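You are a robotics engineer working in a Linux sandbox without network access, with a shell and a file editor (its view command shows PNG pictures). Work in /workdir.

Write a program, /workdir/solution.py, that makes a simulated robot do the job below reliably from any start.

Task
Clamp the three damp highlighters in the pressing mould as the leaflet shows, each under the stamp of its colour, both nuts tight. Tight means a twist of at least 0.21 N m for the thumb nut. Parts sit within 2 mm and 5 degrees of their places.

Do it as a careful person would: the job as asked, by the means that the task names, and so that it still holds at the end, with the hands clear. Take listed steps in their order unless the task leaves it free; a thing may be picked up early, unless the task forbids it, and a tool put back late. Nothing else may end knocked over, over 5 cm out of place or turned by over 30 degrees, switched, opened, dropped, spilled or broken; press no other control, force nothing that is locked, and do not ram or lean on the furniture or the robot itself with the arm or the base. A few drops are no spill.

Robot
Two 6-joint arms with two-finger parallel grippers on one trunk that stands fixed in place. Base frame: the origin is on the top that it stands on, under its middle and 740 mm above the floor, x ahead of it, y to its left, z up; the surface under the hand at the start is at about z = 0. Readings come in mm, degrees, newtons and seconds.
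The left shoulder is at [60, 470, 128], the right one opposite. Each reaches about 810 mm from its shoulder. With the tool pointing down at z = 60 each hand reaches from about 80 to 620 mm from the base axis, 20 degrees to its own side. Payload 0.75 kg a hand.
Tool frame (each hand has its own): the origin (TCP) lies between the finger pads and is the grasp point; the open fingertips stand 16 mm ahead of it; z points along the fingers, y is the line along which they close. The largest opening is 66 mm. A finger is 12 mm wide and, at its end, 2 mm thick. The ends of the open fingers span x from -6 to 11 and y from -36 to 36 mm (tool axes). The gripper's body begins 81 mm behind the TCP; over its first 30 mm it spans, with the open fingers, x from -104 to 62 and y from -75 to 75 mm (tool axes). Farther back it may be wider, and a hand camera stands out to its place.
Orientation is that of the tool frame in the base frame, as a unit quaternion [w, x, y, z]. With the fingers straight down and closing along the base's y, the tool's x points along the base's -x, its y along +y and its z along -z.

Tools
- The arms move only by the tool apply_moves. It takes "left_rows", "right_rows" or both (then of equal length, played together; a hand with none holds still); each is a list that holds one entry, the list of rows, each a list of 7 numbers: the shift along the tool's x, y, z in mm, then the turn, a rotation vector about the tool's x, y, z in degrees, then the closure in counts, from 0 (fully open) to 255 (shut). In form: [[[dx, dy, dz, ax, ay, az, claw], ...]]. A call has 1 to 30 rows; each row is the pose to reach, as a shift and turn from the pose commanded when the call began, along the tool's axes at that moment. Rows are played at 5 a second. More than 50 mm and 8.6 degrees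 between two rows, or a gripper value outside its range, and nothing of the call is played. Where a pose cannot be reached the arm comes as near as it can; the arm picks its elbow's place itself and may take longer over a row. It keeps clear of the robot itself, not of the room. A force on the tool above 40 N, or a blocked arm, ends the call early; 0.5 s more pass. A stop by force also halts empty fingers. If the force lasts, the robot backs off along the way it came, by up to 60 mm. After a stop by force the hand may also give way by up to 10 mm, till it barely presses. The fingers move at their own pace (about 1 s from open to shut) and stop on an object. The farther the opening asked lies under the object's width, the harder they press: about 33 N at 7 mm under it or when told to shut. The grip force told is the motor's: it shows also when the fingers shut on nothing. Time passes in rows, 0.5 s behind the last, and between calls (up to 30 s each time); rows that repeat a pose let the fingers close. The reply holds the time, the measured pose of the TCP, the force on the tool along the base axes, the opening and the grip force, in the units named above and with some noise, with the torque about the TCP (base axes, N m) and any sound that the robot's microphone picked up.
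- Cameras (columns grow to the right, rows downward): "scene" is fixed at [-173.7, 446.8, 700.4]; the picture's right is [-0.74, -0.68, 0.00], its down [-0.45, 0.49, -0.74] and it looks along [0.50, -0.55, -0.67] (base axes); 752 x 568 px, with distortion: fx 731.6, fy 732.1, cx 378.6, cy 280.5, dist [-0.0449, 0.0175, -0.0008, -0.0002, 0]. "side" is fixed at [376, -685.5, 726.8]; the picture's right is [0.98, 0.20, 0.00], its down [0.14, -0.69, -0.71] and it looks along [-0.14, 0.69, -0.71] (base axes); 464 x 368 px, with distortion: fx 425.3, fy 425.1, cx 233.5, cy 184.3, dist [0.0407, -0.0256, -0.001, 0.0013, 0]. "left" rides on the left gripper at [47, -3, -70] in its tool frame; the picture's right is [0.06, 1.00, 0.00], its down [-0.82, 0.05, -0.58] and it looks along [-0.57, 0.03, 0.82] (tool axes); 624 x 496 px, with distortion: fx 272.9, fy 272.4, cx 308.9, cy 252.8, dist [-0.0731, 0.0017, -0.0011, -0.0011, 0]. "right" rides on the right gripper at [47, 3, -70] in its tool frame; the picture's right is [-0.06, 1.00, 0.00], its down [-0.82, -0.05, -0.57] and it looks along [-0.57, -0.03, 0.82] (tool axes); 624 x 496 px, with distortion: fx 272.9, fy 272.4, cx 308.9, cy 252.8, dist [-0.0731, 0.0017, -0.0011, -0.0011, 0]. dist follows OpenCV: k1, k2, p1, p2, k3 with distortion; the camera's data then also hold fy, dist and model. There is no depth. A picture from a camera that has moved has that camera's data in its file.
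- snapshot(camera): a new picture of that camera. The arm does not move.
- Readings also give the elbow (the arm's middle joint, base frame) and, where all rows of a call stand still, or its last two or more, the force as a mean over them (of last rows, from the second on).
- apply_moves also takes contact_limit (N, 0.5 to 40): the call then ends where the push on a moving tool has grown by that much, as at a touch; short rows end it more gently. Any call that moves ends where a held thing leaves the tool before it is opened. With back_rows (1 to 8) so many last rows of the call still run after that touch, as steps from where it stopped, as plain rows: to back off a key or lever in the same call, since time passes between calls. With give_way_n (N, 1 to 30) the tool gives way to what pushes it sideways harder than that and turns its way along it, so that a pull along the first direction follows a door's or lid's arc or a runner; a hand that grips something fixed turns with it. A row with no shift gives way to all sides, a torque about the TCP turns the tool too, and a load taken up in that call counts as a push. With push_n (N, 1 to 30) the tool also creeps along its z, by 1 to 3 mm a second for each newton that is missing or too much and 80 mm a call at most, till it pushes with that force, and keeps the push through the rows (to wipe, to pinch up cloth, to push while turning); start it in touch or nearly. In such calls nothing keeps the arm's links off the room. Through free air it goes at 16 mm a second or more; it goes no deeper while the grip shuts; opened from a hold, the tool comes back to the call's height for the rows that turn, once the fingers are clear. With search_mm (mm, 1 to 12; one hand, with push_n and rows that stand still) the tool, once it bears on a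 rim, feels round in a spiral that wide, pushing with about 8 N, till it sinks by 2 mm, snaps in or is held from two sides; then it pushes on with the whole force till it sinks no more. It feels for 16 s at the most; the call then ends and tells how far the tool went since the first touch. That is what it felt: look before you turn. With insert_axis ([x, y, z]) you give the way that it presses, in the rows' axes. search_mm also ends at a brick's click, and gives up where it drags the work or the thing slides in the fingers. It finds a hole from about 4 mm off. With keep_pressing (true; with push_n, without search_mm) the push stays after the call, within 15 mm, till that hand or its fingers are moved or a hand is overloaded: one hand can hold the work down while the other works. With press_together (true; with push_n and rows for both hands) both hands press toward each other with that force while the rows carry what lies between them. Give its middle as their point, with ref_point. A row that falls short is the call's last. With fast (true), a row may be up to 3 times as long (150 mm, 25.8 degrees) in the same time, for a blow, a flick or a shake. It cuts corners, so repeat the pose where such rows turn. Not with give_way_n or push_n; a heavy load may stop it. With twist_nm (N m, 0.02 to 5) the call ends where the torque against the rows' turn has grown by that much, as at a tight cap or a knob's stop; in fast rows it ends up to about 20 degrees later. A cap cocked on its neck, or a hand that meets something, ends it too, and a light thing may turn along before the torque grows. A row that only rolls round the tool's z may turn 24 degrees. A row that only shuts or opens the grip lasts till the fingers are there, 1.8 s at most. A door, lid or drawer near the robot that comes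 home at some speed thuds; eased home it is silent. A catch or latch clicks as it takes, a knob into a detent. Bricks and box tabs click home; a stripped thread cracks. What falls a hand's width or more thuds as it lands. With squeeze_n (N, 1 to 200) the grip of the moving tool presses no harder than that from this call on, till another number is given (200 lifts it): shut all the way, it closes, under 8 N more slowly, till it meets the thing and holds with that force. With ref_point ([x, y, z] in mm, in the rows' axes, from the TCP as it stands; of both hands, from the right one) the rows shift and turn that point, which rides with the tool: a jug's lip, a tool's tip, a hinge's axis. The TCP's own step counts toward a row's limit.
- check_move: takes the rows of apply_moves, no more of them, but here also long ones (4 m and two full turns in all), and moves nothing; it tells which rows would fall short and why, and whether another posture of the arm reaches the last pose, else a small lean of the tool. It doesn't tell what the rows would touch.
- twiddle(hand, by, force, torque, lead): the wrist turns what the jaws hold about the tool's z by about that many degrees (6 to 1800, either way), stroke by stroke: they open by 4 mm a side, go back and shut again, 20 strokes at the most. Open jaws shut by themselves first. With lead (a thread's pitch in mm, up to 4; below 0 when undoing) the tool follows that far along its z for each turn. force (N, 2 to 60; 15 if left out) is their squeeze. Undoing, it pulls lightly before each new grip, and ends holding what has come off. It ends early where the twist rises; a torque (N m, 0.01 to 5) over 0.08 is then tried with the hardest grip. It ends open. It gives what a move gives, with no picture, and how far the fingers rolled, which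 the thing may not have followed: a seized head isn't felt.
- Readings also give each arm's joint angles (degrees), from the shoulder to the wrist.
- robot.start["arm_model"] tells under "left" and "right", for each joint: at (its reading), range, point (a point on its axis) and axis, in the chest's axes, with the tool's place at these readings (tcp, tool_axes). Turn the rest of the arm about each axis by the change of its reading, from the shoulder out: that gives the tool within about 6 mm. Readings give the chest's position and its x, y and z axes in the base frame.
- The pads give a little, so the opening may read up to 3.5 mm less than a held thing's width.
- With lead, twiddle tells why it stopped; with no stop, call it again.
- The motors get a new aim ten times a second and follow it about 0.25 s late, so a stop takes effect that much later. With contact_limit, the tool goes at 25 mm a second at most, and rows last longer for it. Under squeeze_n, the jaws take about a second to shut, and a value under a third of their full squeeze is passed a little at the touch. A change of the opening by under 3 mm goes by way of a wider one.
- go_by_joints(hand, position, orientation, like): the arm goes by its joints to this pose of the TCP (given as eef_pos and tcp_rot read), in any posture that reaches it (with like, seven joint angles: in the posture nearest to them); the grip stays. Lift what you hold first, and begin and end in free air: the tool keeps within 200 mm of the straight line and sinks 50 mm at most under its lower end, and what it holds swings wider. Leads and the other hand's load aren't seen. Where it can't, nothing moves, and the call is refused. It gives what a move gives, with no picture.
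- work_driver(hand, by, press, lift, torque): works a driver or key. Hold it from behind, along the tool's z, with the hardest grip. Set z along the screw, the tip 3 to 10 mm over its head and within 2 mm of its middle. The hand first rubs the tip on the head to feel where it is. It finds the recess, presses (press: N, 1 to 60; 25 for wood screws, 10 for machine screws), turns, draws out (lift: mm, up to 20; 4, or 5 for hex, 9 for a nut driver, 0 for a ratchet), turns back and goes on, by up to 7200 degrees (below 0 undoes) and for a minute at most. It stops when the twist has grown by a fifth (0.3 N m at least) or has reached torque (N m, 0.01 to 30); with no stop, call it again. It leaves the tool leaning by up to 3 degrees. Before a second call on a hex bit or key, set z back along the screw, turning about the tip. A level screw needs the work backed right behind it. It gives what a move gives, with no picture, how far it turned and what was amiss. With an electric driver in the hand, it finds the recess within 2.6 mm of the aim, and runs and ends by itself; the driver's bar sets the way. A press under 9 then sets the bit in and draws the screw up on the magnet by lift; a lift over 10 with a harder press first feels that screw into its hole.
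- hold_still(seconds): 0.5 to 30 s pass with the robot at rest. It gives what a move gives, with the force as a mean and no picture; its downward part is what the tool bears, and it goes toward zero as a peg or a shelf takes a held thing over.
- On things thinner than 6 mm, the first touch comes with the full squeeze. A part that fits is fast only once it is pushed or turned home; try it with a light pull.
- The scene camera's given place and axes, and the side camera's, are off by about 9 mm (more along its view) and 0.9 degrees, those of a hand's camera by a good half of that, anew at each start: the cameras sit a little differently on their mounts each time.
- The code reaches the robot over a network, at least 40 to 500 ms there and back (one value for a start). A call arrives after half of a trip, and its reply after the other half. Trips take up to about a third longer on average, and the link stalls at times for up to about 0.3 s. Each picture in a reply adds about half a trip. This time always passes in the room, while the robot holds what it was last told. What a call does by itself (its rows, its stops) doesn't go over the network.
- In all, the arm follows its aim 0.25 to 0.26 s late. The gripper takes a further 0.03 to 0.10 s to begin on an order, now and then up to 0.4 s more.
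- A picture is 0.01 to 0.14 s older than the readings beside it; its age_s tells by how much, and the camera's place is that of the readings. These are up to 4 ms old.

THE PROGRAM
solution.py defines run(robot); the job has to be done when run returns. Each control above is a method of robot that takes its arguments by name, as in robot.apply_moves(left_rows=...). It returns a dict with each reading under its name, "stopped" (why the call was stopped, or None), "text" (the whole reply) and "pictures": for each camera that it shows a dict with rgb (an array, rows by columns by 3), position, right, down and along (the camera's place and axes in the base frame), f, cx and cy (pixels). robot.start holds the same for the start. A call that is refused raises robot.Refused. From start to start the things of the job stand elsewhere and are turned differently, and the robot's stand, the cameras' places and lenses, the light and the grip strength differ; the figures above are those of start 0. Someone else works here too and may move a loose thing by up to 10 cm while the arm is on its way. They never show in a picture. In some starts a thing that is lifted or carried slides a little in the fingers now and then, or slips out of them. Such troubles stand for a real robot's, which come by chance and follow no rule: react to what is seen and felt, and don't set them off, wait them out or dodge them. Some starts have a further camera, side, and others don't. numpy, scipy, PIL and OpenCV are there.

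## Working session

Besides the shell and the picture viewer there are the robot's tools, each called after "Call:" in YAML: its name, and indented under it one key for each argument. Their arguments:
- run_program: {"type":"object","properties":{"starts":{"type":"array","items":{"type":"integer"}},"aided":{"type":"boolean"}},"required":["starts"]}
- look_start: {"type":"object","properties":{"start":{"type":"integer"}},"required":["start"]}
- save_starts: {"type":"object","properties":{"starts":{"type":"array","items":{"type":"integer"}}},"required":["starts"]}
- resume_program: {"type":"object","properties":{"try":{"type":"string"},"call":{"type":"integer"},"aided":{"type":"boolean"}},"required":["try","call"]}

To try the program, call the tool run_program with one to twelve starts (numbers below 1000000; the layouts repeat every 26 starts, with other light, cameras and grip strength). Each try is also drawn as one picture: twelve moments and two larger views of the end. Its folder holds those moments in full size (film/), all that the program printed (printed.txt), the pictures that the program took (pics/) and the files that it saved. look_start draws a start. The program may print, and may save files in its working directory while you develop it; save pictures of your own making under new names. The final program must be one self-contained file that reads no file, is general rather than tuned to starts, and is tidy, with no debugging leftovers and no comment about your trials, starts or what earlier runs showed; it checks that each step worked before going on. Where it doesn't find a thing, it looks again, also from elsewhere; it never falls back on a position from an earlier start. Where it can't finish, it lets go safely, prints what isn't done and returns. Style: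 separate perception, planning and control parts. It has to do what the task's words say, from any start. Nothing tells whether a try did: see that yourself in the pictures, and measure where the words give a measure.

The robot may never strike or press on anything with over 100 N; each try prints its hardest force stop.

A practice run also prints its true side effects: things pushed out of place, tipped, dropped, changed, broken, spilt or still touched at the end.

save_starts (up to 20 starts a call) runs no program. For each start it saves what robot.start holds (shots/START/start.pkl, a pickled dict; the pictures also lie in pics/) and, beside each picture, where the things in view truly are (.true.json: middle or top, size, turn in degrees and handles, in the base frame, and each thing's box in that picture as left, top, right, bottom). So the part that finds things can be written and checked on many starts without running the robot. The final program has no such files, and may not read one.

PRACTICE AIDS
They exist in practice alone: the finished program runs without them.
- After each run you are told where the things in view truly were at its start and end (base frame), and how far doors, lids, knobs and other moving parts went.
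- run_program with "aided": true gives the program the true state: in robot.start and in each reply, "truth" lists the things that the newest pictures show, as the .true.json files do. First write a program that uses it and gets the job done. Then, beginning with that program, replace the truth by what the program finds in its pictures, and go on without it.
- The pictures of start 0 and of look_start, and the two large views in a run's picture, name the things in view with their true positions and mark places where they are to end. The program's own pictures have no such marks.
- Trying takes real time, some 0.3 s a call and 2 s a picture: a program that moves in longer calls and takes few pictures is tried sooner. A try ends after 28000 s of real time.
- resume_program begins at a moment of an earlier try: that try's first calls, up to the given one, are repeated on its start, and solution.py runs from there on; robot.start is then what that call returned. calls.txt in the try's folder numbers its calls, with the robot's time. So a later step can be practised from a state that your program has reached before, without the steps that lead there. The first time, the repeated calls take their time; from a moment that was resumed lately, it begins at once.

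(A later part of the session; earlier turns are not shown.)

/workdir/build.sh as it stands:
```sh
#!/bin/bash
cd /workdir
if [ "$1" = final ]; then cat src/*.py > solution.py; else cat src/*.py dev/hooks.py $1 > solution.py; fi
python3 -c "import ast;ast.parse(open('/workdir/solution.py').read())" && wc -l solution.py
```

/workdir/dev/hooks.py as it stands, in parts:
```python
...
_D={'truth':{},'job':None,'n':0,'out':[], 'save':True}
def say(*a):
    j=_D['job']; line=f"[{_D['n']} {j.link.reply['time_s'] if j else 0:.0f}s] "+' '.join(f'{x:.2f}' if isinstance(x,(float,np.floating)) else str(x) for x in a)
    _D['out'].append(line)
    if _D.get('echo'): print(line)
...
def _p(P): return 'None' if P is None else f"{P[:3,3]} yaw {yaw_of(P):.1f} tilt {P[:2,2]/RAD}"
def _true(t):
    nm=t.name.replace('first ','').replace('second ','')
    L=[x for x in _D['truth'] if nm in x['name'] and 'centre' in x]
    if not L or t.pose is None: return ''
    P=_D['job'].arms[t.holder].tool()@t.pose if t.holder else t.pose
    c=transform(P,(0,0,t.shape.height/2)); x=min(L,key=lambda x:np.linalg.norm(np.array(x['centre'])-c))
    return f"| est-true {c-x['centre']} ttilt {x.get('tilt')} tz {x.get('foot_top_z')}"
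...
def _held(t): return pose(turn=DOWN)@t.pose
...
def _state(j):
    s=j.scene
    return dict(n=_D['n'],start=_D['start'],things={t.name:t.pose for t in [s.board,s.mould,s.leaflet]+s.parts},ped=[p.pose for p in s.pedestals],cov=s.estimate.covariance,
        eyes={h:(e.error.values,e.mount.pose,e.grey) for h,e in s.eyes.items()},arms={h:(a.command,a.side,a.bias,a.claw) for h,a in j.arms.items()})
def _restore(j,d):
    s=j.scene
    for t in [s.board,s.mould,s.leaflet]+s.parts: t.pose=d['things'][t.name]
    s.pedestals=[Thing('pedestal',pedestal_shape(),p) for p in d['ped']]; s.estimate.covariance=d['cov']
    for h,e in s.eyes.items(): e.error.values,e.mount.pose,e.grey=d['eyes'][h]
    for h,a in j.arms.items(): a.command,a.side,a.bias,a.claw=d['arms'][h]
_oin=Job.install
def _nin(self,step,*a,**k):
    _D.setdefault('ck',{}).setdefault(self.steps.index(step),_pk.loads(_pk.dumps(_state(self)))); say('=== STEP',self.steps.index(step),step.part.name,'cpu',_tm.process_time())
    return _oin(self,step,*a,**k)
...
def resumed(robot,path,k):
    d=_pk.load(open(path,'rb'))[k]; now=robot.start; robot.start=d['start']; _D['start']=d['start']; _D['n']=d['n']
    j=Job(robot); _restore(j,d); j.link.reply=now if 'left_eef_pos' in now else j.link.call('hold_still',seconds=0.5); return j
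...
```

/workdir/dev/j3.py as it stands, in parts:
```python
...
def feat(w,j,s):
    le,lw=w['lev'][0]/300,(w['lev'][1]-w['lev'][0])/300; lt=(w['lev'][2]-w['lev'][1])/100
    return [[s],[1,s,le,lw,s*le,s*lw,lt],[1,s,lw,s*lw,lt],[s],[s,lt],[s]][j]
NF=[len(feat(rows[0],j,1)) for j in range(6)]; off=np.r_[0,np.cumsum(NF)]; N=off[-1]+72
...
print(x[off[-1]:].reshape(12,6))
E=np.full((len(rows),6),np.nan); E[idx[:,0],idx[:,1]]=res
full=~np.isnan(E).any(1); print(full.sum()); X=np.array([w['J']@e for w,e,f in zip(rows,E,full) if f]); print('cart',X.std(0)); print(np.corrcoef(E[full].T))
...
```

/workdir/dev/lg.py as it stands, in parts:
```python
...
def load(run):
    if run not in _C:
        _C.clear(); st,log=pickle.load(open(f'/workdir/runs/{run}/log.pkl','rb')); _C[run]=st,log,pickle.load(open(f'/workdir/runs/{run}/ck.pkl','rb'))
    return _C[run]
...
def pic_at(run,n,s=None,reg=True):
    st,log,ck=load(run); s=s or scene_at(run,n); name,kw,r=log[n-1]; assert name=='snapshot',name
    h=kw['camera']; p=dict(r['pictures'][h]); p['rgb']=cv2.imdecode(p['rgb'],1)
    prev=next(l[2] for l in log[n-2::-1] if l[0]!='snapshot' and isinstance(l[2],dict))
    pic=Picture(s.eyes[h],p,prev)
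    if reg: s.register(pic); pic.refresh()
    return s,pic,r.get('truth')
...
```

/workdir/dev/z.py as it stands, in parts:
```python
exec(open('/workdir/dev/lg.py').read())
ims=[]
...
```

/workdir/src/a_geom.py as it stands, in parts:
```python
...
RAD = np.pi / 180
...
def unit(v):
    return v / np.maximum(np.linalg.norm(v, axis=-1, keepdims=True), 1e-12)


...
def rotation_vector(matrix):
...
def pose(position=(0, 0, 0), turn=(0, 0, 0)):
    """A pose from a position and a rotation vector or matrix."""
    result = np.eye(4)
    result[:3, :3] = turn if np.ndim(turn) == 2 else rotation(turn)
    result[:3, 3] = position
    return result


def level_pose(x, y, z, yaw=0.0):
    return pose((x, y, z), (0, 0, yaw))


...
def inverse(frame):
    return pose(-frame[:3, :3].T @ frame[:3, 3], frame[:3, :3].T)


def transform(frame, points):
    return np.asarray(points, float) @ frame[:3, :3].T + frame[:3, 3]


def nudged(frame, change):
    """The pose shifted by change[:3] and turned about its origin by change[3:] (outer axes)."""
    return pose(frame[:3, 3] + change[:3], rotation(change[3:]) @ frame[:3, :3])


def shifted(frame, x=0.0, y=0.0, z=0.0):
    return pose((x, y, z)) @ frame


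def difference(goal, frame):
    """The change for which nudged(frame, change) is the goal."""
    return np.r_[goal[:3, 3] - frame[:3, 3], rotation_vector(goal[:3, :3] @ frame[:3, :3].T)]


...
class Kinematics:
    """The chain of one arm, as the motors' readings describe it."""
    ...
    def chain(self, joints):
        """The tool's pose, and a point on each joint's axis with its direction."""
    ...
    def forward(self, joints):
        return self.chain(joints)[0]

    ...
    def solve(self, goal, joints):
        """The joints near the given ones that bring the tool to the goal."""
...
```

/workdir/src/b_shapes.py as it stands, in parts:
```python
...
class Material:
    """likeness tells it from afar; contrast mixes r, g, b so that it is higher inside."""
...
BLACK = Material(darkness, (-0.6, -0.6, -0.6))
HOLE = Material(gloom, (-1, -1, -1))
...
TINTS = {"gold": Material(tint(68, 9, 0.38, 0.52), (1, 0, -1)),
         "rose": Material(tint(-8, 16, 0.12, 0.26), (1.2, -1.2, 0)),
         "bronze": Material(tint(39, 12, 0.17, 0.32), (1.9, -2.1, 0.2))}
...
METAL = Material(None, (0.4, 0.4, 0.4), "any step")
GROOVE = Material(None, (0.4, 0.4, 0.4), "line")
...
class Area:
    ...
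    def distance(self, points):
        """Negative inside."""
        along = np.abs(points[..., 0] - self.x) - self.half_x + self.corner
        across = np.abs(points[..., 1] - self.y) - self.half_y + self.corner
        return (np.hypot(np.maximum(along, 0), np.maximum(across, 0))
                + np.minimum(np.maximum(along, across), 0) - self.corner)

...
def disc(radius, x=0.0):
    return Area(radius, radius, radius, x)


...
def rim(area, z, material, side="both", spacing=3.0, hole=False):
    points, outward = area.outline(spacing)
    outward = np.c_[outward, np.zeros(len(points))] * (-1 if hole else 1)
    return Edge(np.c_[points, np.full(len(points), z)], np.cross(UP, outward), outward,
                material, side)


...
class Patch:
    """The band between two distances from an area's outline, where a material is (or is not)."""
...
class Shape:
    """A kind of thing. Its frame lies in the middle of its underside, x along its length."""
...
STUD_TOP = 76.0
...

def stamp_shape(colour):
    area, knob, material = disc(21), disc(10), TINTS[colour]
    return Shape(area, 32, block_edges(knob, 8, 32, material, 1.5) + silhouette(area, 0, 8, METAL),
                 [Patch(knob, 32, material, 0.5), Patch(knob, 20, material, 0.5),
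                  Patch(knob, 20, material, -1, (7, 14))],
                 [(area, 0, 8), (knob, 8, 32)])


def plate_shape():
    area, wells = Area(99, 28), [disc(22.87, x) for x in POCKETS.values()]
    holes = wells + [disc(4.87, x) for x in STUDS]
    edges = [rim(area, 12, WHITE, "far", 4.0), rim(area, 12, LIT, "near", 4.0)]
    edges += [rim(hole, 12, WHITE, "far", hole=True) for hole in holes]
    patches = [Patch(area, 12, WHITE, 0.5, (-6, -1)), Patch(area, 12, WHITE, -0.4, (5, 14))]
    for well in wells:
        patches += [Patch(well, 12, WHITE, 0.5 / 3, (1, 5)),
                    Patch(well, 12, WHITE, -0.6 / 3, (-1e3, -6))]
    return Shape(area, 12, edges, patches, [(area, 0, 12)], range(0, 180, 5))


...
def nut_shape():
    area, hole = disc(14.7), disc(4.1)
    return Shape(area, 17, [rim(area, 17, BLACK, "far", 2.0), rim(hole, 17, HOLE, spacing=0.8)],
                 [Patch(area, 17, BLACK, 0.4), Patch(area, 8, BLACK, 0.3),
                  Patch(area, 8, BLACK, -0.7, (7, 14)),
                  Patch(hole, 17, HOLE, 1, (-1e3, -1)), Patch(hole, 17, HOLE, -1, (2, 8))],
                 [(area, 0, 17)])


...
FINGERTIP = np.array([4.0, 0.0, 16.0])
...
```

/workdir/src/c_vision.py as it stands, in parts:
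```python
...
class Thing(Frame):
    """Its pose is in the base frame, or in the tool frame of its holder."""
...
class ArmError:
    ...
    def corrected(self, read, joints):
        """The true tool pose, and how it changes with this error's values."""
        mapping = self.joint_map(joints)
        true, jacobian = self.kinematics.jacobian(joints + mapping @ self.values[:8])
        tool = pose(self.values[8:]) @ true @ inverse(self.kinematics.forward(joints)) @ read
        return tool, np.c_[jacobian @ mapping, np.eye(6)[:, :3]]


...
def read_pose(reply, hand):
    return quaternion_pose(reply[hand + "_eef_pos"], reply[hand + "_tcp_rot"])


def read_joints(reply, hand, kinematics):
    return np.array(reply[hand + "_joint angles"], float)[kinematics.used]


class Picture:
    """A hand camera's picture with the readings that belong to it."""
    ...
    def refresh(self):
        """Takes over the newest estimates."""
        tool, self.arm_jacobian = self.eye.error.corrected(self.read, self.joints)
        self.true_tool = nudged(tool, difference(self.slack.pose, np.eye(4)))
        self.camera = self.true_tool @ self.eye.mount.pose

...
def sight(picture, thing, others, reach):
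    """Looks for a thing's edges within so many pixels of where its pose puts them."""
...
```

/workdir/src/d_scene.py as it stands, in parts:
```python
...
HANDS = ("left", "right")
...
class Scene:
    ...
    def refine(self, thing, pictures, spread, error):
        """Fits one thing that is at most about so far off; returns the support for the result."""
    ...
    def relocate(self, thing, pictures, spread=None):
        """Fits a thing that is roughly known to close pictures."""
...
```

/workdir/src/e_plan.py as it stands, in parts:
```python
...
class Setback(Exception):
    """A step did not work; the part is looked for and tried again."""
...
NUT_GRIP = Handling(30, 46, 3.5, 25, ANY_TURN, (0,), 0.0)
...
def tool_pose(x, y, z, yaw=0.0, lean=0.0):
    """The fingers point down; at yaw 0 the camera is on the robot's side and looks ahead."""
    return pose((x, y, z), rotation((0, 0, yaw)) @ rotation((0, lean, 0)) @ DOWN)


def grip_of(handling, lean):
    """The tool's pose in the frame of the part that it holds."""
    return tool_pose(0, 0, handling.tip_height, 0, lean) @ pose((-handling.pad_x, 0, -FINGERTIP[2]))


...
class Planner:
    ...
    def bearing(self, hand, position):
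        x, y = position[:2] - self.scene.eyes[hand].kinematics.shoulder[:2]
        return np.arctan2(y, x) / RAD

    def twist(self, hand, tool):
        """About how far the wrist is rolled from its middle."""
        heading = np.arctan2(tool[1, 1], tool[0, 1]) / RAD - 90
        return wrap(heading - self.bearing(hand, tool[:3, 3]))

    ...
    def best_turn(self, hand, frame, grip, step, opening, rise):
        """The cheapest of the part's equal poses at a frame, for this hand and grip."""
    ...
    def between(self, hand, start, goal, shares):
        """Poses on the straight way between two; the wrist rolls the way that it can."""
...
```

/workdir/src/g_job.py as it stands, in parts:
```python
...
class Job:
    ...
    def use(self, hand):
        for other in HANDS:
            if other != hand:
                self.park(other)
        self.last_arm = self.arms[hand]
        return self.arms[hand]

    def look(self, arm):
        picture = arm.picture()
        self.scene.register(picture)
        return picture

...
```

View /workdir/pics/t1.png

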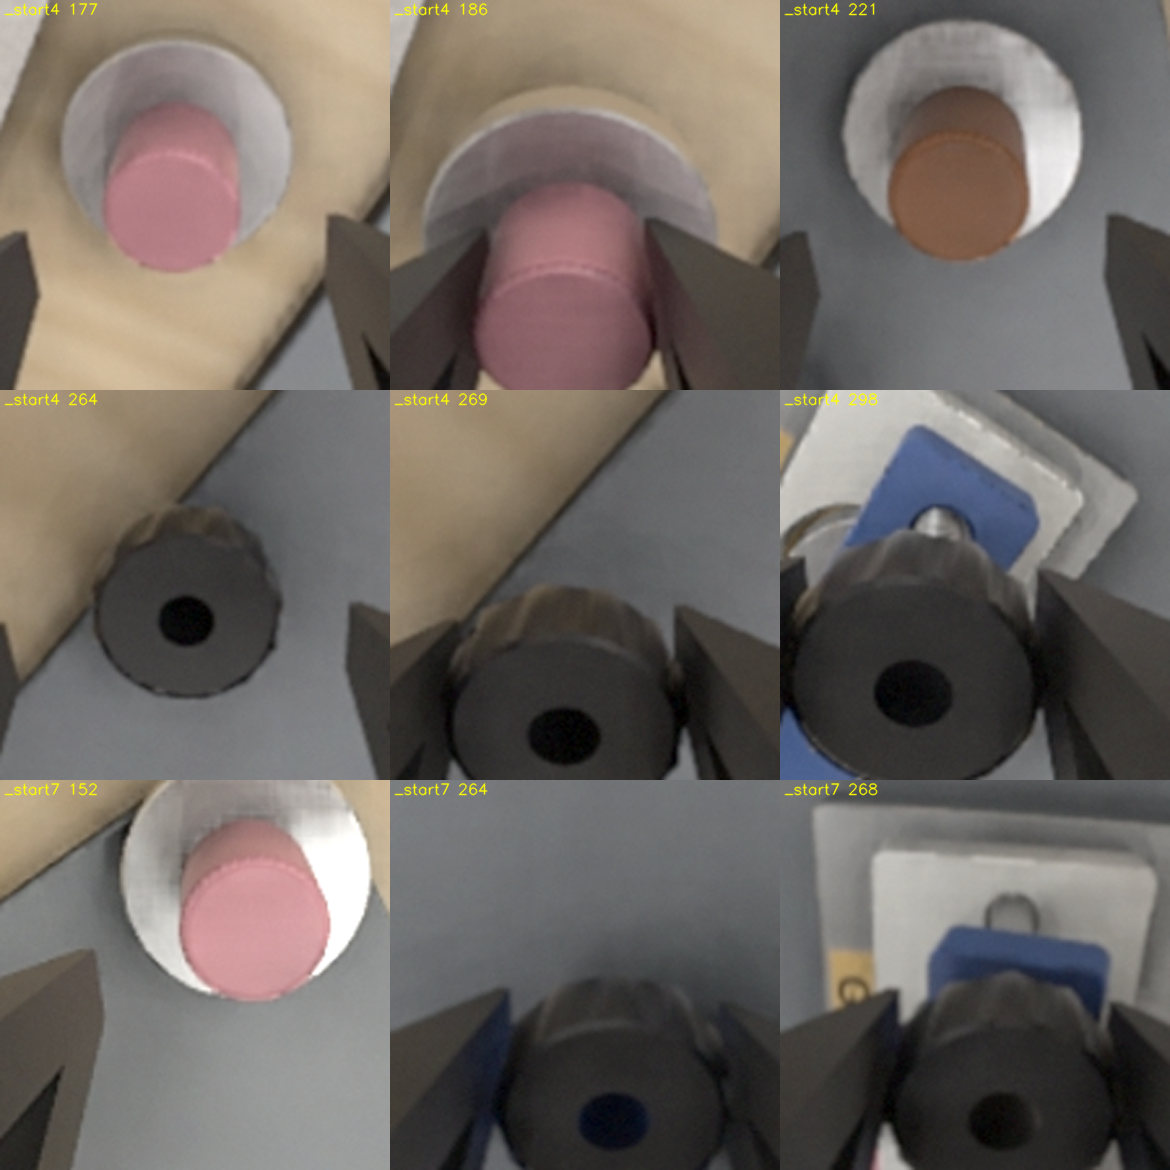

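```bash
cd /workdir; cat > dev/g1.py <<'EOF'
exec(open('/workdir/dev/lg.py').read())
import re
from scipy.optimize import least_squares
kind=sys.argv[1]; items=[]
for run in ['009_start0','009_start3','009_start4','009_start5','009_start7']:
    lines=open(f'/workdir/runs/{run}/trace.txt').read().split('\n'); last=None
    for l in lines:
        m=re.match(r'\[(\d+) \d+s\] +(find|reloc) (\w+ '+kind+r') (\d\.\d+ )?\[([^\]]*)\].*est-true \[([^\]]*)\] ttilt 0 tz \[(\d+)\.0',l)
        if not m or int(m[1])<20: continue
        if m[2]=='find': last=(int(m[1]),m[3]); continue
        if last and last[1]==m[3] and int(m[1])-last[0]<3 and float(m[4])>0.7:
            s,p1,_=pic_at(run,last[0]); s,p2,_=pic_at(run,int(m[1]),s); p1.refresh(); xyz=np.array(m[5].split(),float)
            items.append(dict(pics=[p1,p2],name=m[3],xy=xyz[:2],z=float(m[7])))
        last=None
print(len(items))
def edges(g,name):
    if kind=='stamp':
        T=TINTS[name.split()[0]]
        return [rim(disc(g[0]),g[1],METAL,'both',2),rim(disc(g[2]),g[3],T,'near',1.2),rim(disc(g[4]),g[5],T,'far',1.2),rim(disc(g[6]),g[7],GROOVE,'near',1.2)]
    return [rim(disc(g[0]),g[1],HOLE,'both',.8),rim(disc(g[2]),g[3],BLACK,'far',1.2),rim(disc(g[4]),g[5],BLACK,'near',1.2)]
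g=np.array([21,8,11,8,11,32,10.5,32] if kind=='stamp' else [4.1,17,14.7,17,14.5,0],float)
for it in range(4):
    obs=[]
    for i,I in enumerate(items):
        for pic in I['pics']:
            for k,e in enumerate(edges(g,I['name'])):
                sh=Shape(disc(21),32,[e],[],[]); t=Thing('x',sh,level_pose(*I['xy'],I['z']))
                oth=[Thing('k',Shape(disc(11),32,[],[],[(disc(11),8,32)]),t.pose)] if kind=='stamp' and k==0 else []
                S=sight(pic,t,oth,4 if it<2 else 2.5); ok=np.isfinite(S.errors)
                out=unit(np.c_[S.points[:,:2]-I['xy'],0*S.errors])
                for gr,er,o in zip(S.gradients[ok],S.errors[ok],out[ok]): obs.append((i,k,gr[0],gr[1],gr@o,gr[2],er))
    O=np.array(obs); n=len(items); A=np.zeros((len(O),2*n+len(g))); r=np.arange(len(O)); i=O[:,0].astype(int); k=O[:,1].astype(int)
    A[r,2*i]=O[:,2];A[r,2*i+1]=O[:,3];A[r,2*n+2*k]=O[:,4];A[r,2*n+2*k+1]=O[:,5]
    x=np.zeros(A.shape[1]); P=np.diag(np.r_[np.full(2*n,.01),np.full(len(g),.1)]); P[2*n+(5 if kind=='stamp' else 1),2*n+(5 if kind=='stamp' else 1)]=float(sys.argv[2])
    for _ in range(10):
        w=1/(1+((O[:,6]+A@x)/.6)**2); x=-np.linalg.solve(A.T@(A*w[:,None])+P,A.T@(w*O[:,6]))
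    g+=x[2*n:]
    for j,I in enumerate(items): I['xy']=I['xy']+x[2*j:2*j+2]
    res=O[:,6]+A@x; print(g,[ (round(float(np.median(abs(res[k==q]))),2),int((k==q).sum())) for q in range(len(g)//2)])
EOF
python3 dev/g1.py stamp 0.1;  python3 dev/g1.py stamp 1e6 | tail -1; python3 dev/g1.py nut 0.1; python3 dev/g1.py nut 1e6 | tail -1; grep -h nut shots/4/pics/000_scene.true.json | head -0; python3 -c "
import json;d=json.load(open('/workdir/shots/4/pics/000_scene.true.json'));d=d if isinstance(d,list) else d.get('things',d)
for t in d:
    if 'nut' in t['name'] or 'gold' in t['name'] or 'mould base' in t['name']: print(t)"
```

```text
15
[20.96  9.84 10.53 10.05 10.62 32.41 10.56 33.51] [(0.35, 1597), (0.28, 686), (0.25, 966), (0.65, 701)]
[20.96  9.98 10.63 10.56 10.67 32.39 10.57 33.7 ] [(0.34, 1663), (0.29, 696), (0.25, 944), (0.51, 701)]
[20.96 10.01 10.63 10.62 10.66 32.41 10.51 33.63] [(0.34, 1664), (0.28, 678), (0.25, 943), (0.45, 694)]
[20.96 10.01 10.63 10.61 10.66 32.42 10.49 33.59] [(0.34, 1664), (0.28, 679), (0.25, 943), (0.45, 694)]
[21.01  9.64 10.68 10.33 10.72 32.   10.53 33.34] [(0.33, 1660), (0.28, 697), (0.27, 958), (0.45, 694)]
14
[ 4.26 16.8  14.35 16.44 13.74  2.26] [(0.17, 896), (0.23, 1305), (0.59, 819)]
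[ 4.27 16.92 14.35 16.54 14.01  4.84] [(0.16, 924), (0.23, 1256), (0.38, 806)]
[ 4.27 16.89 14.34 16.53 14.07  5.06] [(0.16, 922), (0.23, 1253), (0.38, 791)]
[ 4.27 16.88 14.34 16.53 14.09  5.13] [(0.16, 922), (0.23, 1253), (0.38, 791)]
[ 4.27 17.   14.33 16.62 14.07  5.22] [(0.16, 922), (0.23, 1253), (0.38, 791)]
{'name': 'damp gold pan', 'centre': [380.0, 168.0, 19.0], 'size': [44.0, 44.0, 8.0], 'yaw': 90.0, 'tilt': 0, 'foot_top_z': [15.0, 23.0], 'box': [282, 316, 302, 334]}
{'name': 'gold stamp', 'centre': [424.0, -155.0, 24.0], 'size': [42.0, 42.0, 32.0], 'yaw': 62.0, 'tilt': 0, 'foot_top_z': [8.0, 40.0], 'box': [382, 240, 399, 258]}
{'name': 'thumb nut', 'centre': [367.0, -386.0, 9.0], 'size': [30.0, 30.0, 17.0], 'yaw': 5.0, 'tilt': 0, 'foot_top_z': [0.0, 17.0], 'box': [469, 217, 481, 227]}
{'name': 'thumb nut', 'centre': [210.0, -281.0, 17.0], 'size': [30.0, 30.0, 17.0], 'yaw': 156.0, 'tilt': 0, 'foot_top_z': [8.0, 25.0], 'box': [482, 270, 495, 282]}
{'name': 'mould base', 'centre': [295.0, -10.0, 46.0], 'size': [210.0, 84.0, 76.0], 'yaw': -90.0, 'tilt': 0, 'foot_top_z': [8.0, 84.0], 'box': [330, 272, 423, 346]}/workdir/dev/g1.py:30: RuntimeWarning: invalid value encountered in multiply
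  out=unit(np.c_[S.points[:,:2]-I['xy'],0*S.errors])
/workdir/dev/g1.py:30: RuntimeWarning: invalid value encountered in multiply
  out=unit(np.c_[S.points[:,:2]-I['xy'],0*S.errors])
/workdir/dev/g1.py:30: RuntimeWarning: invalid value encountered in multiply
  out=unit(np.c_[S.points[:,:2]-I['xy'],0*S.errors])
/workdir/dev/g1.py:30: RuntimeWarning: invalid value encountered in multiply
  out=unit(np.c_[S.points[:,:2]-I['xy'],0*S.errors])
```

```bash
cd /workdir; python3 - <<'EOF'
s=open('dev/j3.py').read()
s=s.replace("return [[s],[1,s,le,lw,s*le,s*lw,lt],[1,s,lw,s*lw,lt],[s],[s,lt],[s]][j]","l2=le+0.52*lw+0.15*lt; l3=lw+0.25*lt\n    return [[s],[l2,s,s*l2],[l3,s],[s],[s,lt],[s]][j]")
s=s[:s.index('E=np.full')]
exec(s)
st=pickle.load(open('/workdir/runs/009_start0/log.pkl','rb'))[0]
for h in HANDS:
    K=Kinematics(st,h); q=K.home; T,P,A=K.chain(q); out=unit(np.r_[P[4,:2]-P[1,:2],0]); lev=[(p-P[1])@out for p in (P[2],P[4],T[:3,3])]
    w=dict(lev=lev); c=np.array([np.dot(feat(w,j,0),x[off[j]:off[j+1]]) for j in range(6)]); Dl=K.forward(q+c)@inverse(T); print(h,c,transform(Dl,(330,0,150))-(330,0,150),rotation_vector(Dl[:3,:3]))
print(K.points,K.axes,K.limits,K.wrist_in_tool)
EOF
```

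```text
j 1 [0.12] n 247 res 0.129
j 2 [-1.16  0.63  0.45] n 357 res 0.198
j 3 [-0.31  0.41] n 401 res 0.274
j 4 [0.08] n 277 res 0.155
j 5 [ 0.21 -0.48] n 466 res 0.238
j 6 [0.13] n 309 res 0.221
[[ 0.35 -0.13  7.87 -0.52 -0.78  0.03]
 [ 0.53 -0.12  8.55  0.75 -0.61 -0.02]
 [ 0.77 -0.86  8.82 -0.74 -0.76  0.03]
 [ 0.91  0.71 10.17  0.89 -0.76 -0.02]
 [ 0.62 -0.44  7.88 -0.67 -0.58  0.01]
 [ 0.6   0.71 10.14  0.85 -0.84  0.02]
 [ 0.36 -1.2   9.3  -0.81 -0.74 -0.1 ]
 [ 0.12  0.77  9.52  0.89 -0.53 -0.07]
 [ 0.56 -0.7   8.38 -0.69 -0.64 -0.08]
 [ 0.31  0.23 10.52  1.02 -0.83  0.01]
 [ 0.26 -0.93  8.04 -0.58 -0.64 -0.02]
 [ 0.41 -0.12 10.59  0.95 -0.73 -0.07]]
left [ 0.   -1.05 -0.3   0.    0.01  0.  ] [ 0.58 -0.51 11.51] [-0.89 -1.   -0.  ]
right [ 0.   -1.18 -0.3   0.    0.01  0.  ] [ 0.37  0.47 13.12] [ 1.16 -0.9   0.  ]
[[  60.  -469.9   79.7]
 [  60.  -469.9  127.7]
 [ 153.6 -349.3  392.8]
 [ 275.5 -192.   412.5]
 [ 336.5 -113.4  422.4]
 [ 335.7 -114.5  317.7]] [[ 0.    0.    1.  ]
 [-0.79  0.61  0.  ]
 [-0.79  0.61  0.  ]
 [ 0.61  0.79  0.1 ]
 [-0.79  0.61  0.  ]
 [-0.01 -0.01 -1.  ]] [[-175.  175.]
 [-104.   70.]
 [   2.  178.]
 [-175.  175.]
 [-105.  126.]
 [-175.  175.]] [  -0.     -0.04 -199.72]
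```

```bash
cd /workdir; cat > src/f_control.py <<'EOF'

# --------------------------------------------------------------------------------------
# Control
# --------------------------------------------------------------------------------------

FULL_OPENING = 66.0
FULL_SQUEEZE = 200


class Link:
    """The robot and its newest readings."""

    def __init__(self, robot):
        self.robot, self.reply = robot, robot.start

    def call(self, name, **arguments):
        self.reply = getattr(self.robot, name)(**arguments)
        return self.reply


class Friction:
    """By how much a joint's command has to lead it; side is the way it goes, 0 for holding."""

    def __init__(self, kinematics):
        self.kinematics = kinematics
        self.learnt = {1: np.zeros(6), -1: np.zeros(6)}

    def lead(self, joints, side):
        tool, points, _ = self.kinematics.chain(joints)
        outward = unit(points[4, :2] - points[1, :2])
        upper, fore, hand = np.diff([*points[[1, 2, 4], :2], tool[:2, 3]], axis=0) @ outward / 300
        load = upper + 0.52 * fore + 0.45 * hand
        sag = np.array([0, -1.16 * load, -0.31 * fore - 0.23 * hand, 0, -1.2 * hand, 0])
        play = np.array([0.12, 0.63 + 0.45 * load, 0.38, 0.09, 0.17, 0.14])
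        return (sag + side * play
                + (1 + side) / 2 * self.learnt[1] + (1 - side) / 2 * self.learnt[-1])

    def learn(self, shortfall, side, gain):
        for way, values in self.learnt.items():
            values += gain * np.clip(shortfall, -0.6, 0.6) * np.abs(side) * (0.8 + 0.2 * way * side)
            np.clip(values, -0.9, 0.9, out=values)


class Arm:
    """Brings a hand to true poses, leading each joint by as much as its friction holds it back."""

    def __init__(self, link, eye, planner):
        self.link, self.eye, self.planner = link, eye, planner
        self.hand, self.kinematics = eye.hand, eye.kinematics
        self.friction, self.side = Friction(self.kinematics), np.zeros(6)
        self.command = self.joints() + 0.78 * self.friction.lead(self.joints(), self.side)
        self.claw, self.held, self.last_picture = 0.0, None, None

    def reading(self, name):
        return self.link.reply[self.hand + "_" + name]

    def opening(self):
        return self.reading("gripper_width")

    def joints(self):
        reply = self.link.reply
        return self.kinematics.solve(read_pose(reply, self.hand),
                                     read_joints(reply, self.hand, self.kinematics))

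    def tool_at(self, joints):
        """The true pose at these readings; the last picture corrects it nearby."""
        read = self.kinematics.forward(joints)
        tool, picture = self.eye.error.corrected(read, joints)[0], self.last_picture
        if picture is None:
            return tool
        apart = difference(read, picture.read) / (120, 120, 120, 40, 40, 40)
        return nudged(tool, difference(picture.slack.pose, np.eye(4)) * np.exp(-apart @ apart))

    def tool(self):
        return self.tool_at(self.joints())

    def joints_for(self, goal, joints):
        """The readings, near the given ones, at which the tool truly has this pose."""
        for _ in range(2):
            read = self.kinematics.forward(joints)
            joints = self.kinematics.solve(read @ inverse(self.tool_at(joints)) @ goal, joints)
        return joints

    def picture(self):
        shot = self.link.robot.snapshot(camera=self.hand)["pictures"][self.hand]
        self.last_picture = Picture(self.eye, shot, self.link.reply)
        return self.last_picture

    def play(self, rows, goal, **options):
        """Plays rows that end at the given joint command; returns whether all were played."""
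        rows = [[*map(float, row), self.claw] for row in rows]
        reply = self.link.call("apply_moves", **{self.hand + "_rows": [rows]}, **options)
        if reply["stopped"] or "short" in reply["text"]:
            self.command, self.side = self.joints(), np.zeros(6)
            return False
        self.command = goal
        return True

    def send(self, commands, **options):
        """Plays joint commands as rows."""
        steps = []
        for goal in commands:
            start = steps[-1] if steps else self.command
            change = difference(self.kinematics.forward(goal), self.kinematics.forward(start))
            count = 1 + int(max(np.linalg.norm(change[:3]) / 45, np.linalg.norm(change[3:]) / 8.3))
            steps += list(np.linspace(start, goal, count + 1)[1:])
        for first in range(0, len(steps), 30):
            chunk, to_tool = steps[first:first + 30], inverse(self.kinematics.forward(self.command))
            moves = [to_tool @ self.kinematics.forward(step) for step in chunk]
            if not self.play([(*move[:3, 3], *rotation_vector(move[:3, :3])) for move in moves],
                             chunk[-1], **options):
                return False
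        return True

    def follow(self, goals, learning=0.0):
        """Goes through true poses, one a row. In free air it may learn how far the joints trail."""
        joints = start = self.joints()
        commands, side, run = [], self.side, np.zeros(6)
        for goal in goals:
            change = self.joints_for(goal, joints) - joints
            joints = joints + change
            run = np.where(change * run < 0, 0, run) + change
            side = np.where(np.abs(run) > (0.04, 0.09, 0.12, 0.04, 0.06, 0.06), np.sign(run), side)
            commands.append(joints + self.friction.lead(joints, side))
        if not self.send(commands + commands[-1:]):
            return False
        self.side = side
        if np.linalg.norm(self.reading("contact_force")) < 14:
            self.friction.learn(joints - self.joints(), side, learning)
        return True

    def line(self, start, goal, pace):
        """Poses on the straight way to a goal, at up to pace mm a row."""
        roll = abs(self.planner.twist(self.hand, goal) - self.planner.twist(self.hand, start))
        tip = np.linalg.norm(goal[:3, 2] - start[:3, 2]) / RAD
        rows = max(distance(start, goal) / pace, roll / 7, tip / 4)
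        shares = np.linspace(0, 1, int(1.15 * rows) + 2)[1:]
        return self.planner.between(self.hand, start, goal, shares - np.sin(2 * np.pi * shares) / 16)

    def move(self, corners, pace=22.0, learning=0.3):
        goals, start = [], self.tool()
        for corner in corners:
            if np.linalg.norm(difference(corner, start)) > 1 or corner is corners[-1]:
                goals += self.line(start, corner, pace)
                start = corner
        return self.follow(goals, learning)

    def leaning(self, goal, point):
        """The goal, leant about a point of the tool so that the wrist can stay over where it is.

        The wrist's joints have the least friction, so they make the small corrections."""
        wrist, pivot = transform(goal, [self.kinematics.wrist_in_tool, point])
        offset = (transform(self.tool(), self.kinematics.wrist_in_tool) - wrist) * (1, 1, 0)
        offset *= min(1.0, 2.0 / max(np.linalg.norm(offset), 1e-6))
        turn = np.cross(wrist - pivot, offset) / np.sum((wrist - pivot) ** 2) / RAD
        return pose(pivot, turn) @ pose(-pivot) @ goal

    def miss(self, goal, point):
        """How far sideways a point of the tool is from its goal, and the tool's turn from it."""
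        tool = self.tool()
        return (np.linalg.norm((transform(tool, point) - transform(goal, point))[:2]),
                abs(difference(goal, tool)[5]))

    def creep(self, goal, point, heights, tolerance):
        """Comes down in small steps to the last height over a goal, with a point dead on."""
        for height in heights:
            self.move([self.leaning(shifted(goal, z=height), point)], 4, 0.5)
        for _ in range(4):
            if np.hypot(*np.multiply(self.miss(goal, point), (1, 1.2))) < tolerance:
                break
            height = np.clip(difference(self.tool(), goal)[2], heights[-1] - 1, heights[-1] + 1)
            self.follow([self.leaning(shifted(goal, z=height), point)], 0.5)

    def travel(self, goal):
        """Goes to a pose by a clear way."""
        route = self.planner.route(self.hand, self.tool(), goal, self.opening(), self.held)
        if not self.move(route[1:], 20.0 if self.held else 32.0) or distance(self.tool(), goal) > 25:
            raise Setback("the " + self.hand + " hand was stopped on its way")

    def relax(self):
        """Stops pushing on anything and stays where it is."""
        joints, self.side = self.joints(), np.zeros(6)
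        return self.send([joints + self.friction.lead(joints, self.side)])

    def roll(self, angle, pace, **options):
        """Turns the hand about its own axis, at up to pace degrees a row."""
        angles = np.linspace(0, angle, int(np.ceil(abs(angle) / pace)) + 1)[1:]
        return self.play([(0, 0, 0, 0, 0, turn) for turn in angles],
                         self.command + np.eye(6)[5] * angle, **options)

    def set_opening(self, opening, squeeze=FULL_SQUEEZE):
        self.claw = float(np.clip(255 * (1 - opening / FULL_OPENING), 0, 255))
        return self.play([np.zeros(6)], self.command, squeeze_n=squeeze)
EOF
python3 - <<'EOF'
def sub(f,a,b,n=1):
    s=open(f).read(); assert a in s,(f,a); open(f,'w').write(s.replace(a,b,n))
s=open('/workdir/src/b_shapes.py').read()
a=s.index('def stamp_shape'); b=s.index('def plate_shape')
s=s[:a]+'''def stamp_shape(colour):
    area, knob, material = disc(21), disc(10.65), TINTS[colour]
    edges = [rim(knob, 32, material, "far", 1.5), rim(knob, 10.3, material, "near", 1.5),
             rim(area, 9.8, METAL)]
    return Shape(area, 32, edges,
                 [Patch(knob, 32, material, 0.5), Patch(knob, 20, material, 0.5),
                  Patch(knob, 20, material, -1, (7, 14))],
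                 [(area, 0, 10), (knob, 10, 32)])


'''+s[b:]
s=s.replace('''    area, hole = disc(14.7), disc(4.1)
    return Shape(area, 17, [rim(area, 17, BLACK, "far", 2.0), rim(hole, 17, HOLE, spacing=0.8)],
''','''    area, hole = disc(14.35), disc(4.27)
    edges = [rim(area, 16.6, BLACK, "far", 2.0), rim(hole, 17, HOLE, spacing=0.8),
             rim(disc(14.1), 5.2, Material(None, BLACK.contrast), "near", 3.0)]
    return Shape(area, 17, edges,
''')
open('/workdir/src/b_shapes.py','w').write(s)
sub('/workdir/dev/hooks.py',"arms={h:(a.command,a.side,a.bias,a.claw)","arms={h:(a.command,a.side,a.friction.learnt,a.claw)")
sub('/workdir/dev/hooks.py',"    for h,a in j.arms.items(): a.command,a.side,a.bias,a.claw=d['arms'][h]","""    for h,a in j.arms.items():
        c,a.side,l,a.claw=d['arms'][h]
        if isinstance(l,dict): a.command,a.friction.learnt=c,l
        else: K=a.kinematics; a.command=K.solve(K.forward(a.command)@inverse(K.forward(a.joints()))@K.forward(c),c)""")
EOF
cat > dev/n1.py <<'EOF'

def _run(robot):
    j=resumed(robot,'/workdir/runs/009_start4/ck.pkl',8); sc=j.scene; step=j.steps[8]; nut=step.part
    step.seat=pose((87,0,STUD_TOP)); arm=j.use('right')
    grip=grip_of(NUT_GRIP,0)
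    frame=j.planner.best_turn('right',nut.pose,grip,step,46,35)[1]
    arm.set_opening(46); arm.travel(shifted(frame@grip,z=45)); sc.relocate(nut,[j.look(arm)])
    frame=j.planner.best_turn('right',nut.pose,grip,step,46,35)[1]
    arm.creep(frame@grip,(0,0,10),(18,15,0),0.6); arm.relax(); arm.set_opening(0,20)
    nut.pose,nut.holder,arm.held=inverse(arm.tool())@frame,'right',nut
    arm.move([shifted(arm.tool(),z=14)],8); sc.refine(nut,[j.look(arm)],(2,.5,1,.3,.3,.1),4); say('inhand',_p(_held(nut)),_true(nut))
    def goal():
        S=sc.mould.pose@step.seat; T=tool_pose(0,0,0,j.planner.bearing('right',S[:3,3])+140); return shifted(T,*(S[:3,3]-transform(T,nut.pose[:3,3])))
    arm.travel(shifted(goal(),z=12)); sc.refine(nut,[j.look(arm)],(2,.5,1,.3,.3,.1),4); say('inhand',_p(_held(nut)),_true(nut),arm.joints())
    arm.creep(goal(),nut.pose[:3,3],(7,4.5,3,2),0.45)
    def rep(tag,pic=False):
        if pic: j.look(arm)
        t=[x for x in _D['truth'] if 'nut' in x['name'] and x['centre'][2]>50 or 'mould base' in x['name']] if pic else []
        print(tag,f"{j.link.reply['time_s']:.0f}s",(inverse(sc.mould.pose@step.seat)@arm.tool()@pose(FINGERTIP*(0,0,1)))[:3,3],'j6 %.1f'%arm.joints()[5],'F',arm.reading('contact_force'),'Mz',arm.reading('moment')[2],'w',arm.opening(),arm.reading('grip_force'),j.link.reply['stopped'] and j.link.reply['stopped'][:70],[(x['centre'],x['yaw'],x['tilt']) for x in t])
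    rep('hover',True)
    for z in(-1,-3,-5,-7):
        arm.move([arm.leaning(shifted(goal(),z=z),nut.pose[:3,3])],2,0); rep(f'push{z}',z==-7)
    for k in range(11):
        ok=arm.roll(150-arm.joints()[5],20,twist_nm=0.1); rep('turned')
        if not ok: break
        arm.relax(); arm.set_opening(38); rep('open',True); arm.roll(-150-arm.joints()[5],24); arm.set_opening(0,12); 
    for k in range(16):
        if arm.joints()[5]>160: arm.relax(); arm.set_opening(38); arm.roll(-200,24); arm.set_opening(0,12)
        if k==8: arm.set_opening(38); arm.set_opening(0,30)
        arm.roll(8,4); rep('fine',k%4==3)
    arm.relax(); arm.set_opening(38); arm.move([shifted(arm.tool(),z=30)],8); rep('end',True)
EOF
./build.sh dev/n1.py; sed -n 258,261p runs/009_start4/calls.txt | cut -c1-150
```

```text
1624 solution.py
258 384.6 s apply_moves
259 384.7 s snapshot
260 387.5 s apply_moves
261 390.7 s apply_moves
```

Call:
resume_program:
  try: "009_start4"
  call: 259
  aided: true

```text
start 4: the program ran to its end; ended at 530 s after 101 calls; force stops 0; side effects: none; picture: runs/010_start4/film.png
truly, at the start (base frame, mm): damp gold pan middle [380.0, 168.0, 19.0], turned 90.0 degrees; gold stamp middle [424.0, -155.0, 24.0], turned 62.0 degrees; damp rose pan middle [220.0, 168.0, 19.0], turned 90.0 degrees; rose stamp middle [281.0, -331.0, 16.0], turned 6.0 degrees; damp bronze pan middle [300.0, 168.0, 19.0], turned 90.0 degrees; bronze stamp middle [140.0, -155.0, 20.0], turned -120.0 degrees; guide plate middle [413.0, 6.0, 14.0], turned 92.0 degrees; clamp bar middle [117.0, -4.0, 5.0], turned -89.0 degrees; thumb nut middle [367.0, -386.0, 9.0], turned 5.0 degrees; thumb nut middle [210.0, -281.0, 17.0], turned 156.0 degrees; mould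 base middle [295.0, -10.0, 46.0], turned -90.0 degrees; grey work board middle [300.0, -10.0, 8.0], turned -90.0 degrees; mould leaflet middle [565.0, -10.0, 133.0], turned -90.0 degrees; white wash cloth middle [255.0, -442.0, 19.0]
truly, at the end (base frame, mm): damp gold pan middle [295.0, 42.0, 26.0], turned 91.0 degrees; gold stamp middle [297.0, 43.0, 45.0], turned 110.0 degrees; damp rose pan middle [295.0, -10.0, 26.0], turned 165.0 degrees; rose stamp middle [296.0, -8.0, 45.0], turned 28.0 degrees; damp bronze pan middle [295.0, -62.0, 25.0], turned 15.0 degrees; bronze stamp middle [297.0, -61.0, 45.0], turned -135.0 degrees; guide plate middle [296.0, -10.0, 30.0], turned 90.0 degrees; clamp bar middle [295.0, -10.0, 74.0], turned -90.0 degrees; thumb nut middle [367.0, -386.0, 9.0], turned 5.0 degrees; thumb nut middle [295.0, -97.0, 78.0], turned -168.0 degrees; mould base middle [295.0, -10.0, 46.0], turned -90.0 degrees; grey work board middle [300.0, -10.0, 8.0], turned -90.0 degrees; mould leaflet middle [565.0, -10.0, 133.0], turned -90.0 degrees; white wash cloth middle [255.0, -442.0, 19.0]
 None []
open 480s [ 0.6 -0.2 -0. ] j6 149.3 F [-2.1, -1.5, -1.9] Mz -0.02 w 37.5 0.1 None [([295.0, -97.0, 81.0], -44.0, 0), ([295.0, -10.0, 46.0], -90.0, 0)]
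turned 488s [-0.5 -0.3  0.6] j6 149.3 F [0.6, -1.5, -1.3] Mz 0.05 w 28.4 9.9 None []
open 490s [-0.4 -0.6  0.4] j6 149.2 F [-0.7, -0.6, -1.7] Mz -0.01 w 37.5 0.0 None [([295.0, -97.0, 80.0], 16.0, 0), ([295.0, -10.0, 46.0], -90.0, 0)]
turned 498s [0.6 0.  0.6] j6 149.3 F [0.6, 1.4, 0.8] Mz 0.05 w 29.0 10.2 None []
open 500s [ 0.3 -0.9  1. ] j6 149.5 F [-1.7, -1.8, -2.4] Mz 0.0 w 37.8 0.0 None [([295.0, -97.0, 79.0], 75.0, 0), ([295.0, -10.0, 46.0], -90.0, 0)]
turned 507s [ 0.3 -0.1  1.5] j6 -33.8 F [1.1, 1.8, 1.3] Mz -0.08 w 28.3 10.1 stopped in row 7 (right hand): the torque grew by the amount asked; th []
fine 508s [-0.5 -0.2  1.6] j6 -27.1 F [2.4, 2.6, 3.1] Mz 0.09 w 28.4 10.2 None []
fine 509s [-0.5 -0.2  1.6] j6 -19.5 F [-0.9, -0.6, 0.7] Mz 0.1 w 28.4 9.8 None []
fine 511s [-0.4 -0.2  1.6] j6 -11.2 F [1.0, 0.6, -0.7] Mz 0.13 w 28.4 10.1 None []
fine 512s [-0.6 -0.1  1.7] j6 -3.2 F [-0.1, 0.3, -0.3] Mz 0.02 w 28.4 10.5 None [([295.0, -97.0, 78.0], -72.0, 0), ([295.0, -10.0, 46.0], -90.0, 0)]
fine 513s [-0.5 -0.1  1.6] j6 4.6 F [0.9, 1.2, 2.3] Mz 0.11 w 28.4 9.3 None []
fine 514s [-0.4 -0.1  1.6] j6 12.7 F [2.1, 1.4, 2.7] Mz 0.14 w 28.4 9.7 None []
fine 515s [-0.4 -0.1  1.5] j6 20.5 F [1.5, 1.4, 2.7] Mz 0.12 w 28.4 10.0 None []
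fine 516s [-0.2  0.1  1.4] j6 28.8 F [0.6, 0.0, 2.1] Mz 0.07 w 28.4 9.8 None [([295.0, -97.0, 78.0], -104.0, 0), ([295.0, -10.0, 46.0], -90.0, 0)]
fine 519s [ 0.4 -0.3  1.6] j6 36.9 F [0.7, 0.4, -0.9] Mz 0.07 w 28.2 33.4 None []
fine 520s [ 0.3 -0.3  1.5] j6 44.9 F [0.9, 0.1, -0.2] Mz 0.08 w 28.2 33.0 None []
fine 521s [ 0.3 -0.3  1.5] j6 52.8 F [-0.9, -0.8, 0.1] Mz 0.08 w 28.2 33.0 None []
fine 522s [ 0.3 -0.3  1.3] j6 60.8 F [-0.3, -0.4, -0.2] Mz 0.11 w 28.2 32.8 None [([295.0, -97.0, 78.0], -136.0, 0), ([295.0, -10.0, 46.0], -90.0, 0)]
fine 523s [ 0.2 -0.3  1.3] j6 69.0 F [1.2, -0.8, -0.5] Mz 0.11 w 28.2 32.9 None []
fine 524s [ 0.2 -0.3  1.3] j6 77.1 F [1.0, -0.4, 0.2] Mz 0.03 w 28.2 33.1 None []
fine 525s [ 0.2 -0.3  1.4] j6 84.9 F [0.4, -1.0, -0.5] Mz 0.03 w 28.2 33.2 None []
fine 526s [-0.2 -0.2  1.6] j6 92.9 F [0.6, 2.0, 2.8] Mz 0.05 w 28.2 32.8 None [([295.0, -97.0, 78.0], -168.0, 0), ([295.0, -10.0, 46.0], -90.0, 0)]
end 530s [-1.   0.2 41.2] j6 91.1 F [0.1, 1.2, -2.5] Mz -0.05 w 38.0 0.1 None [([295.0, -97.0, 78.0], -168.0, 0), ([295.0, -10.0, 46.0], -90.0, 0)]
```

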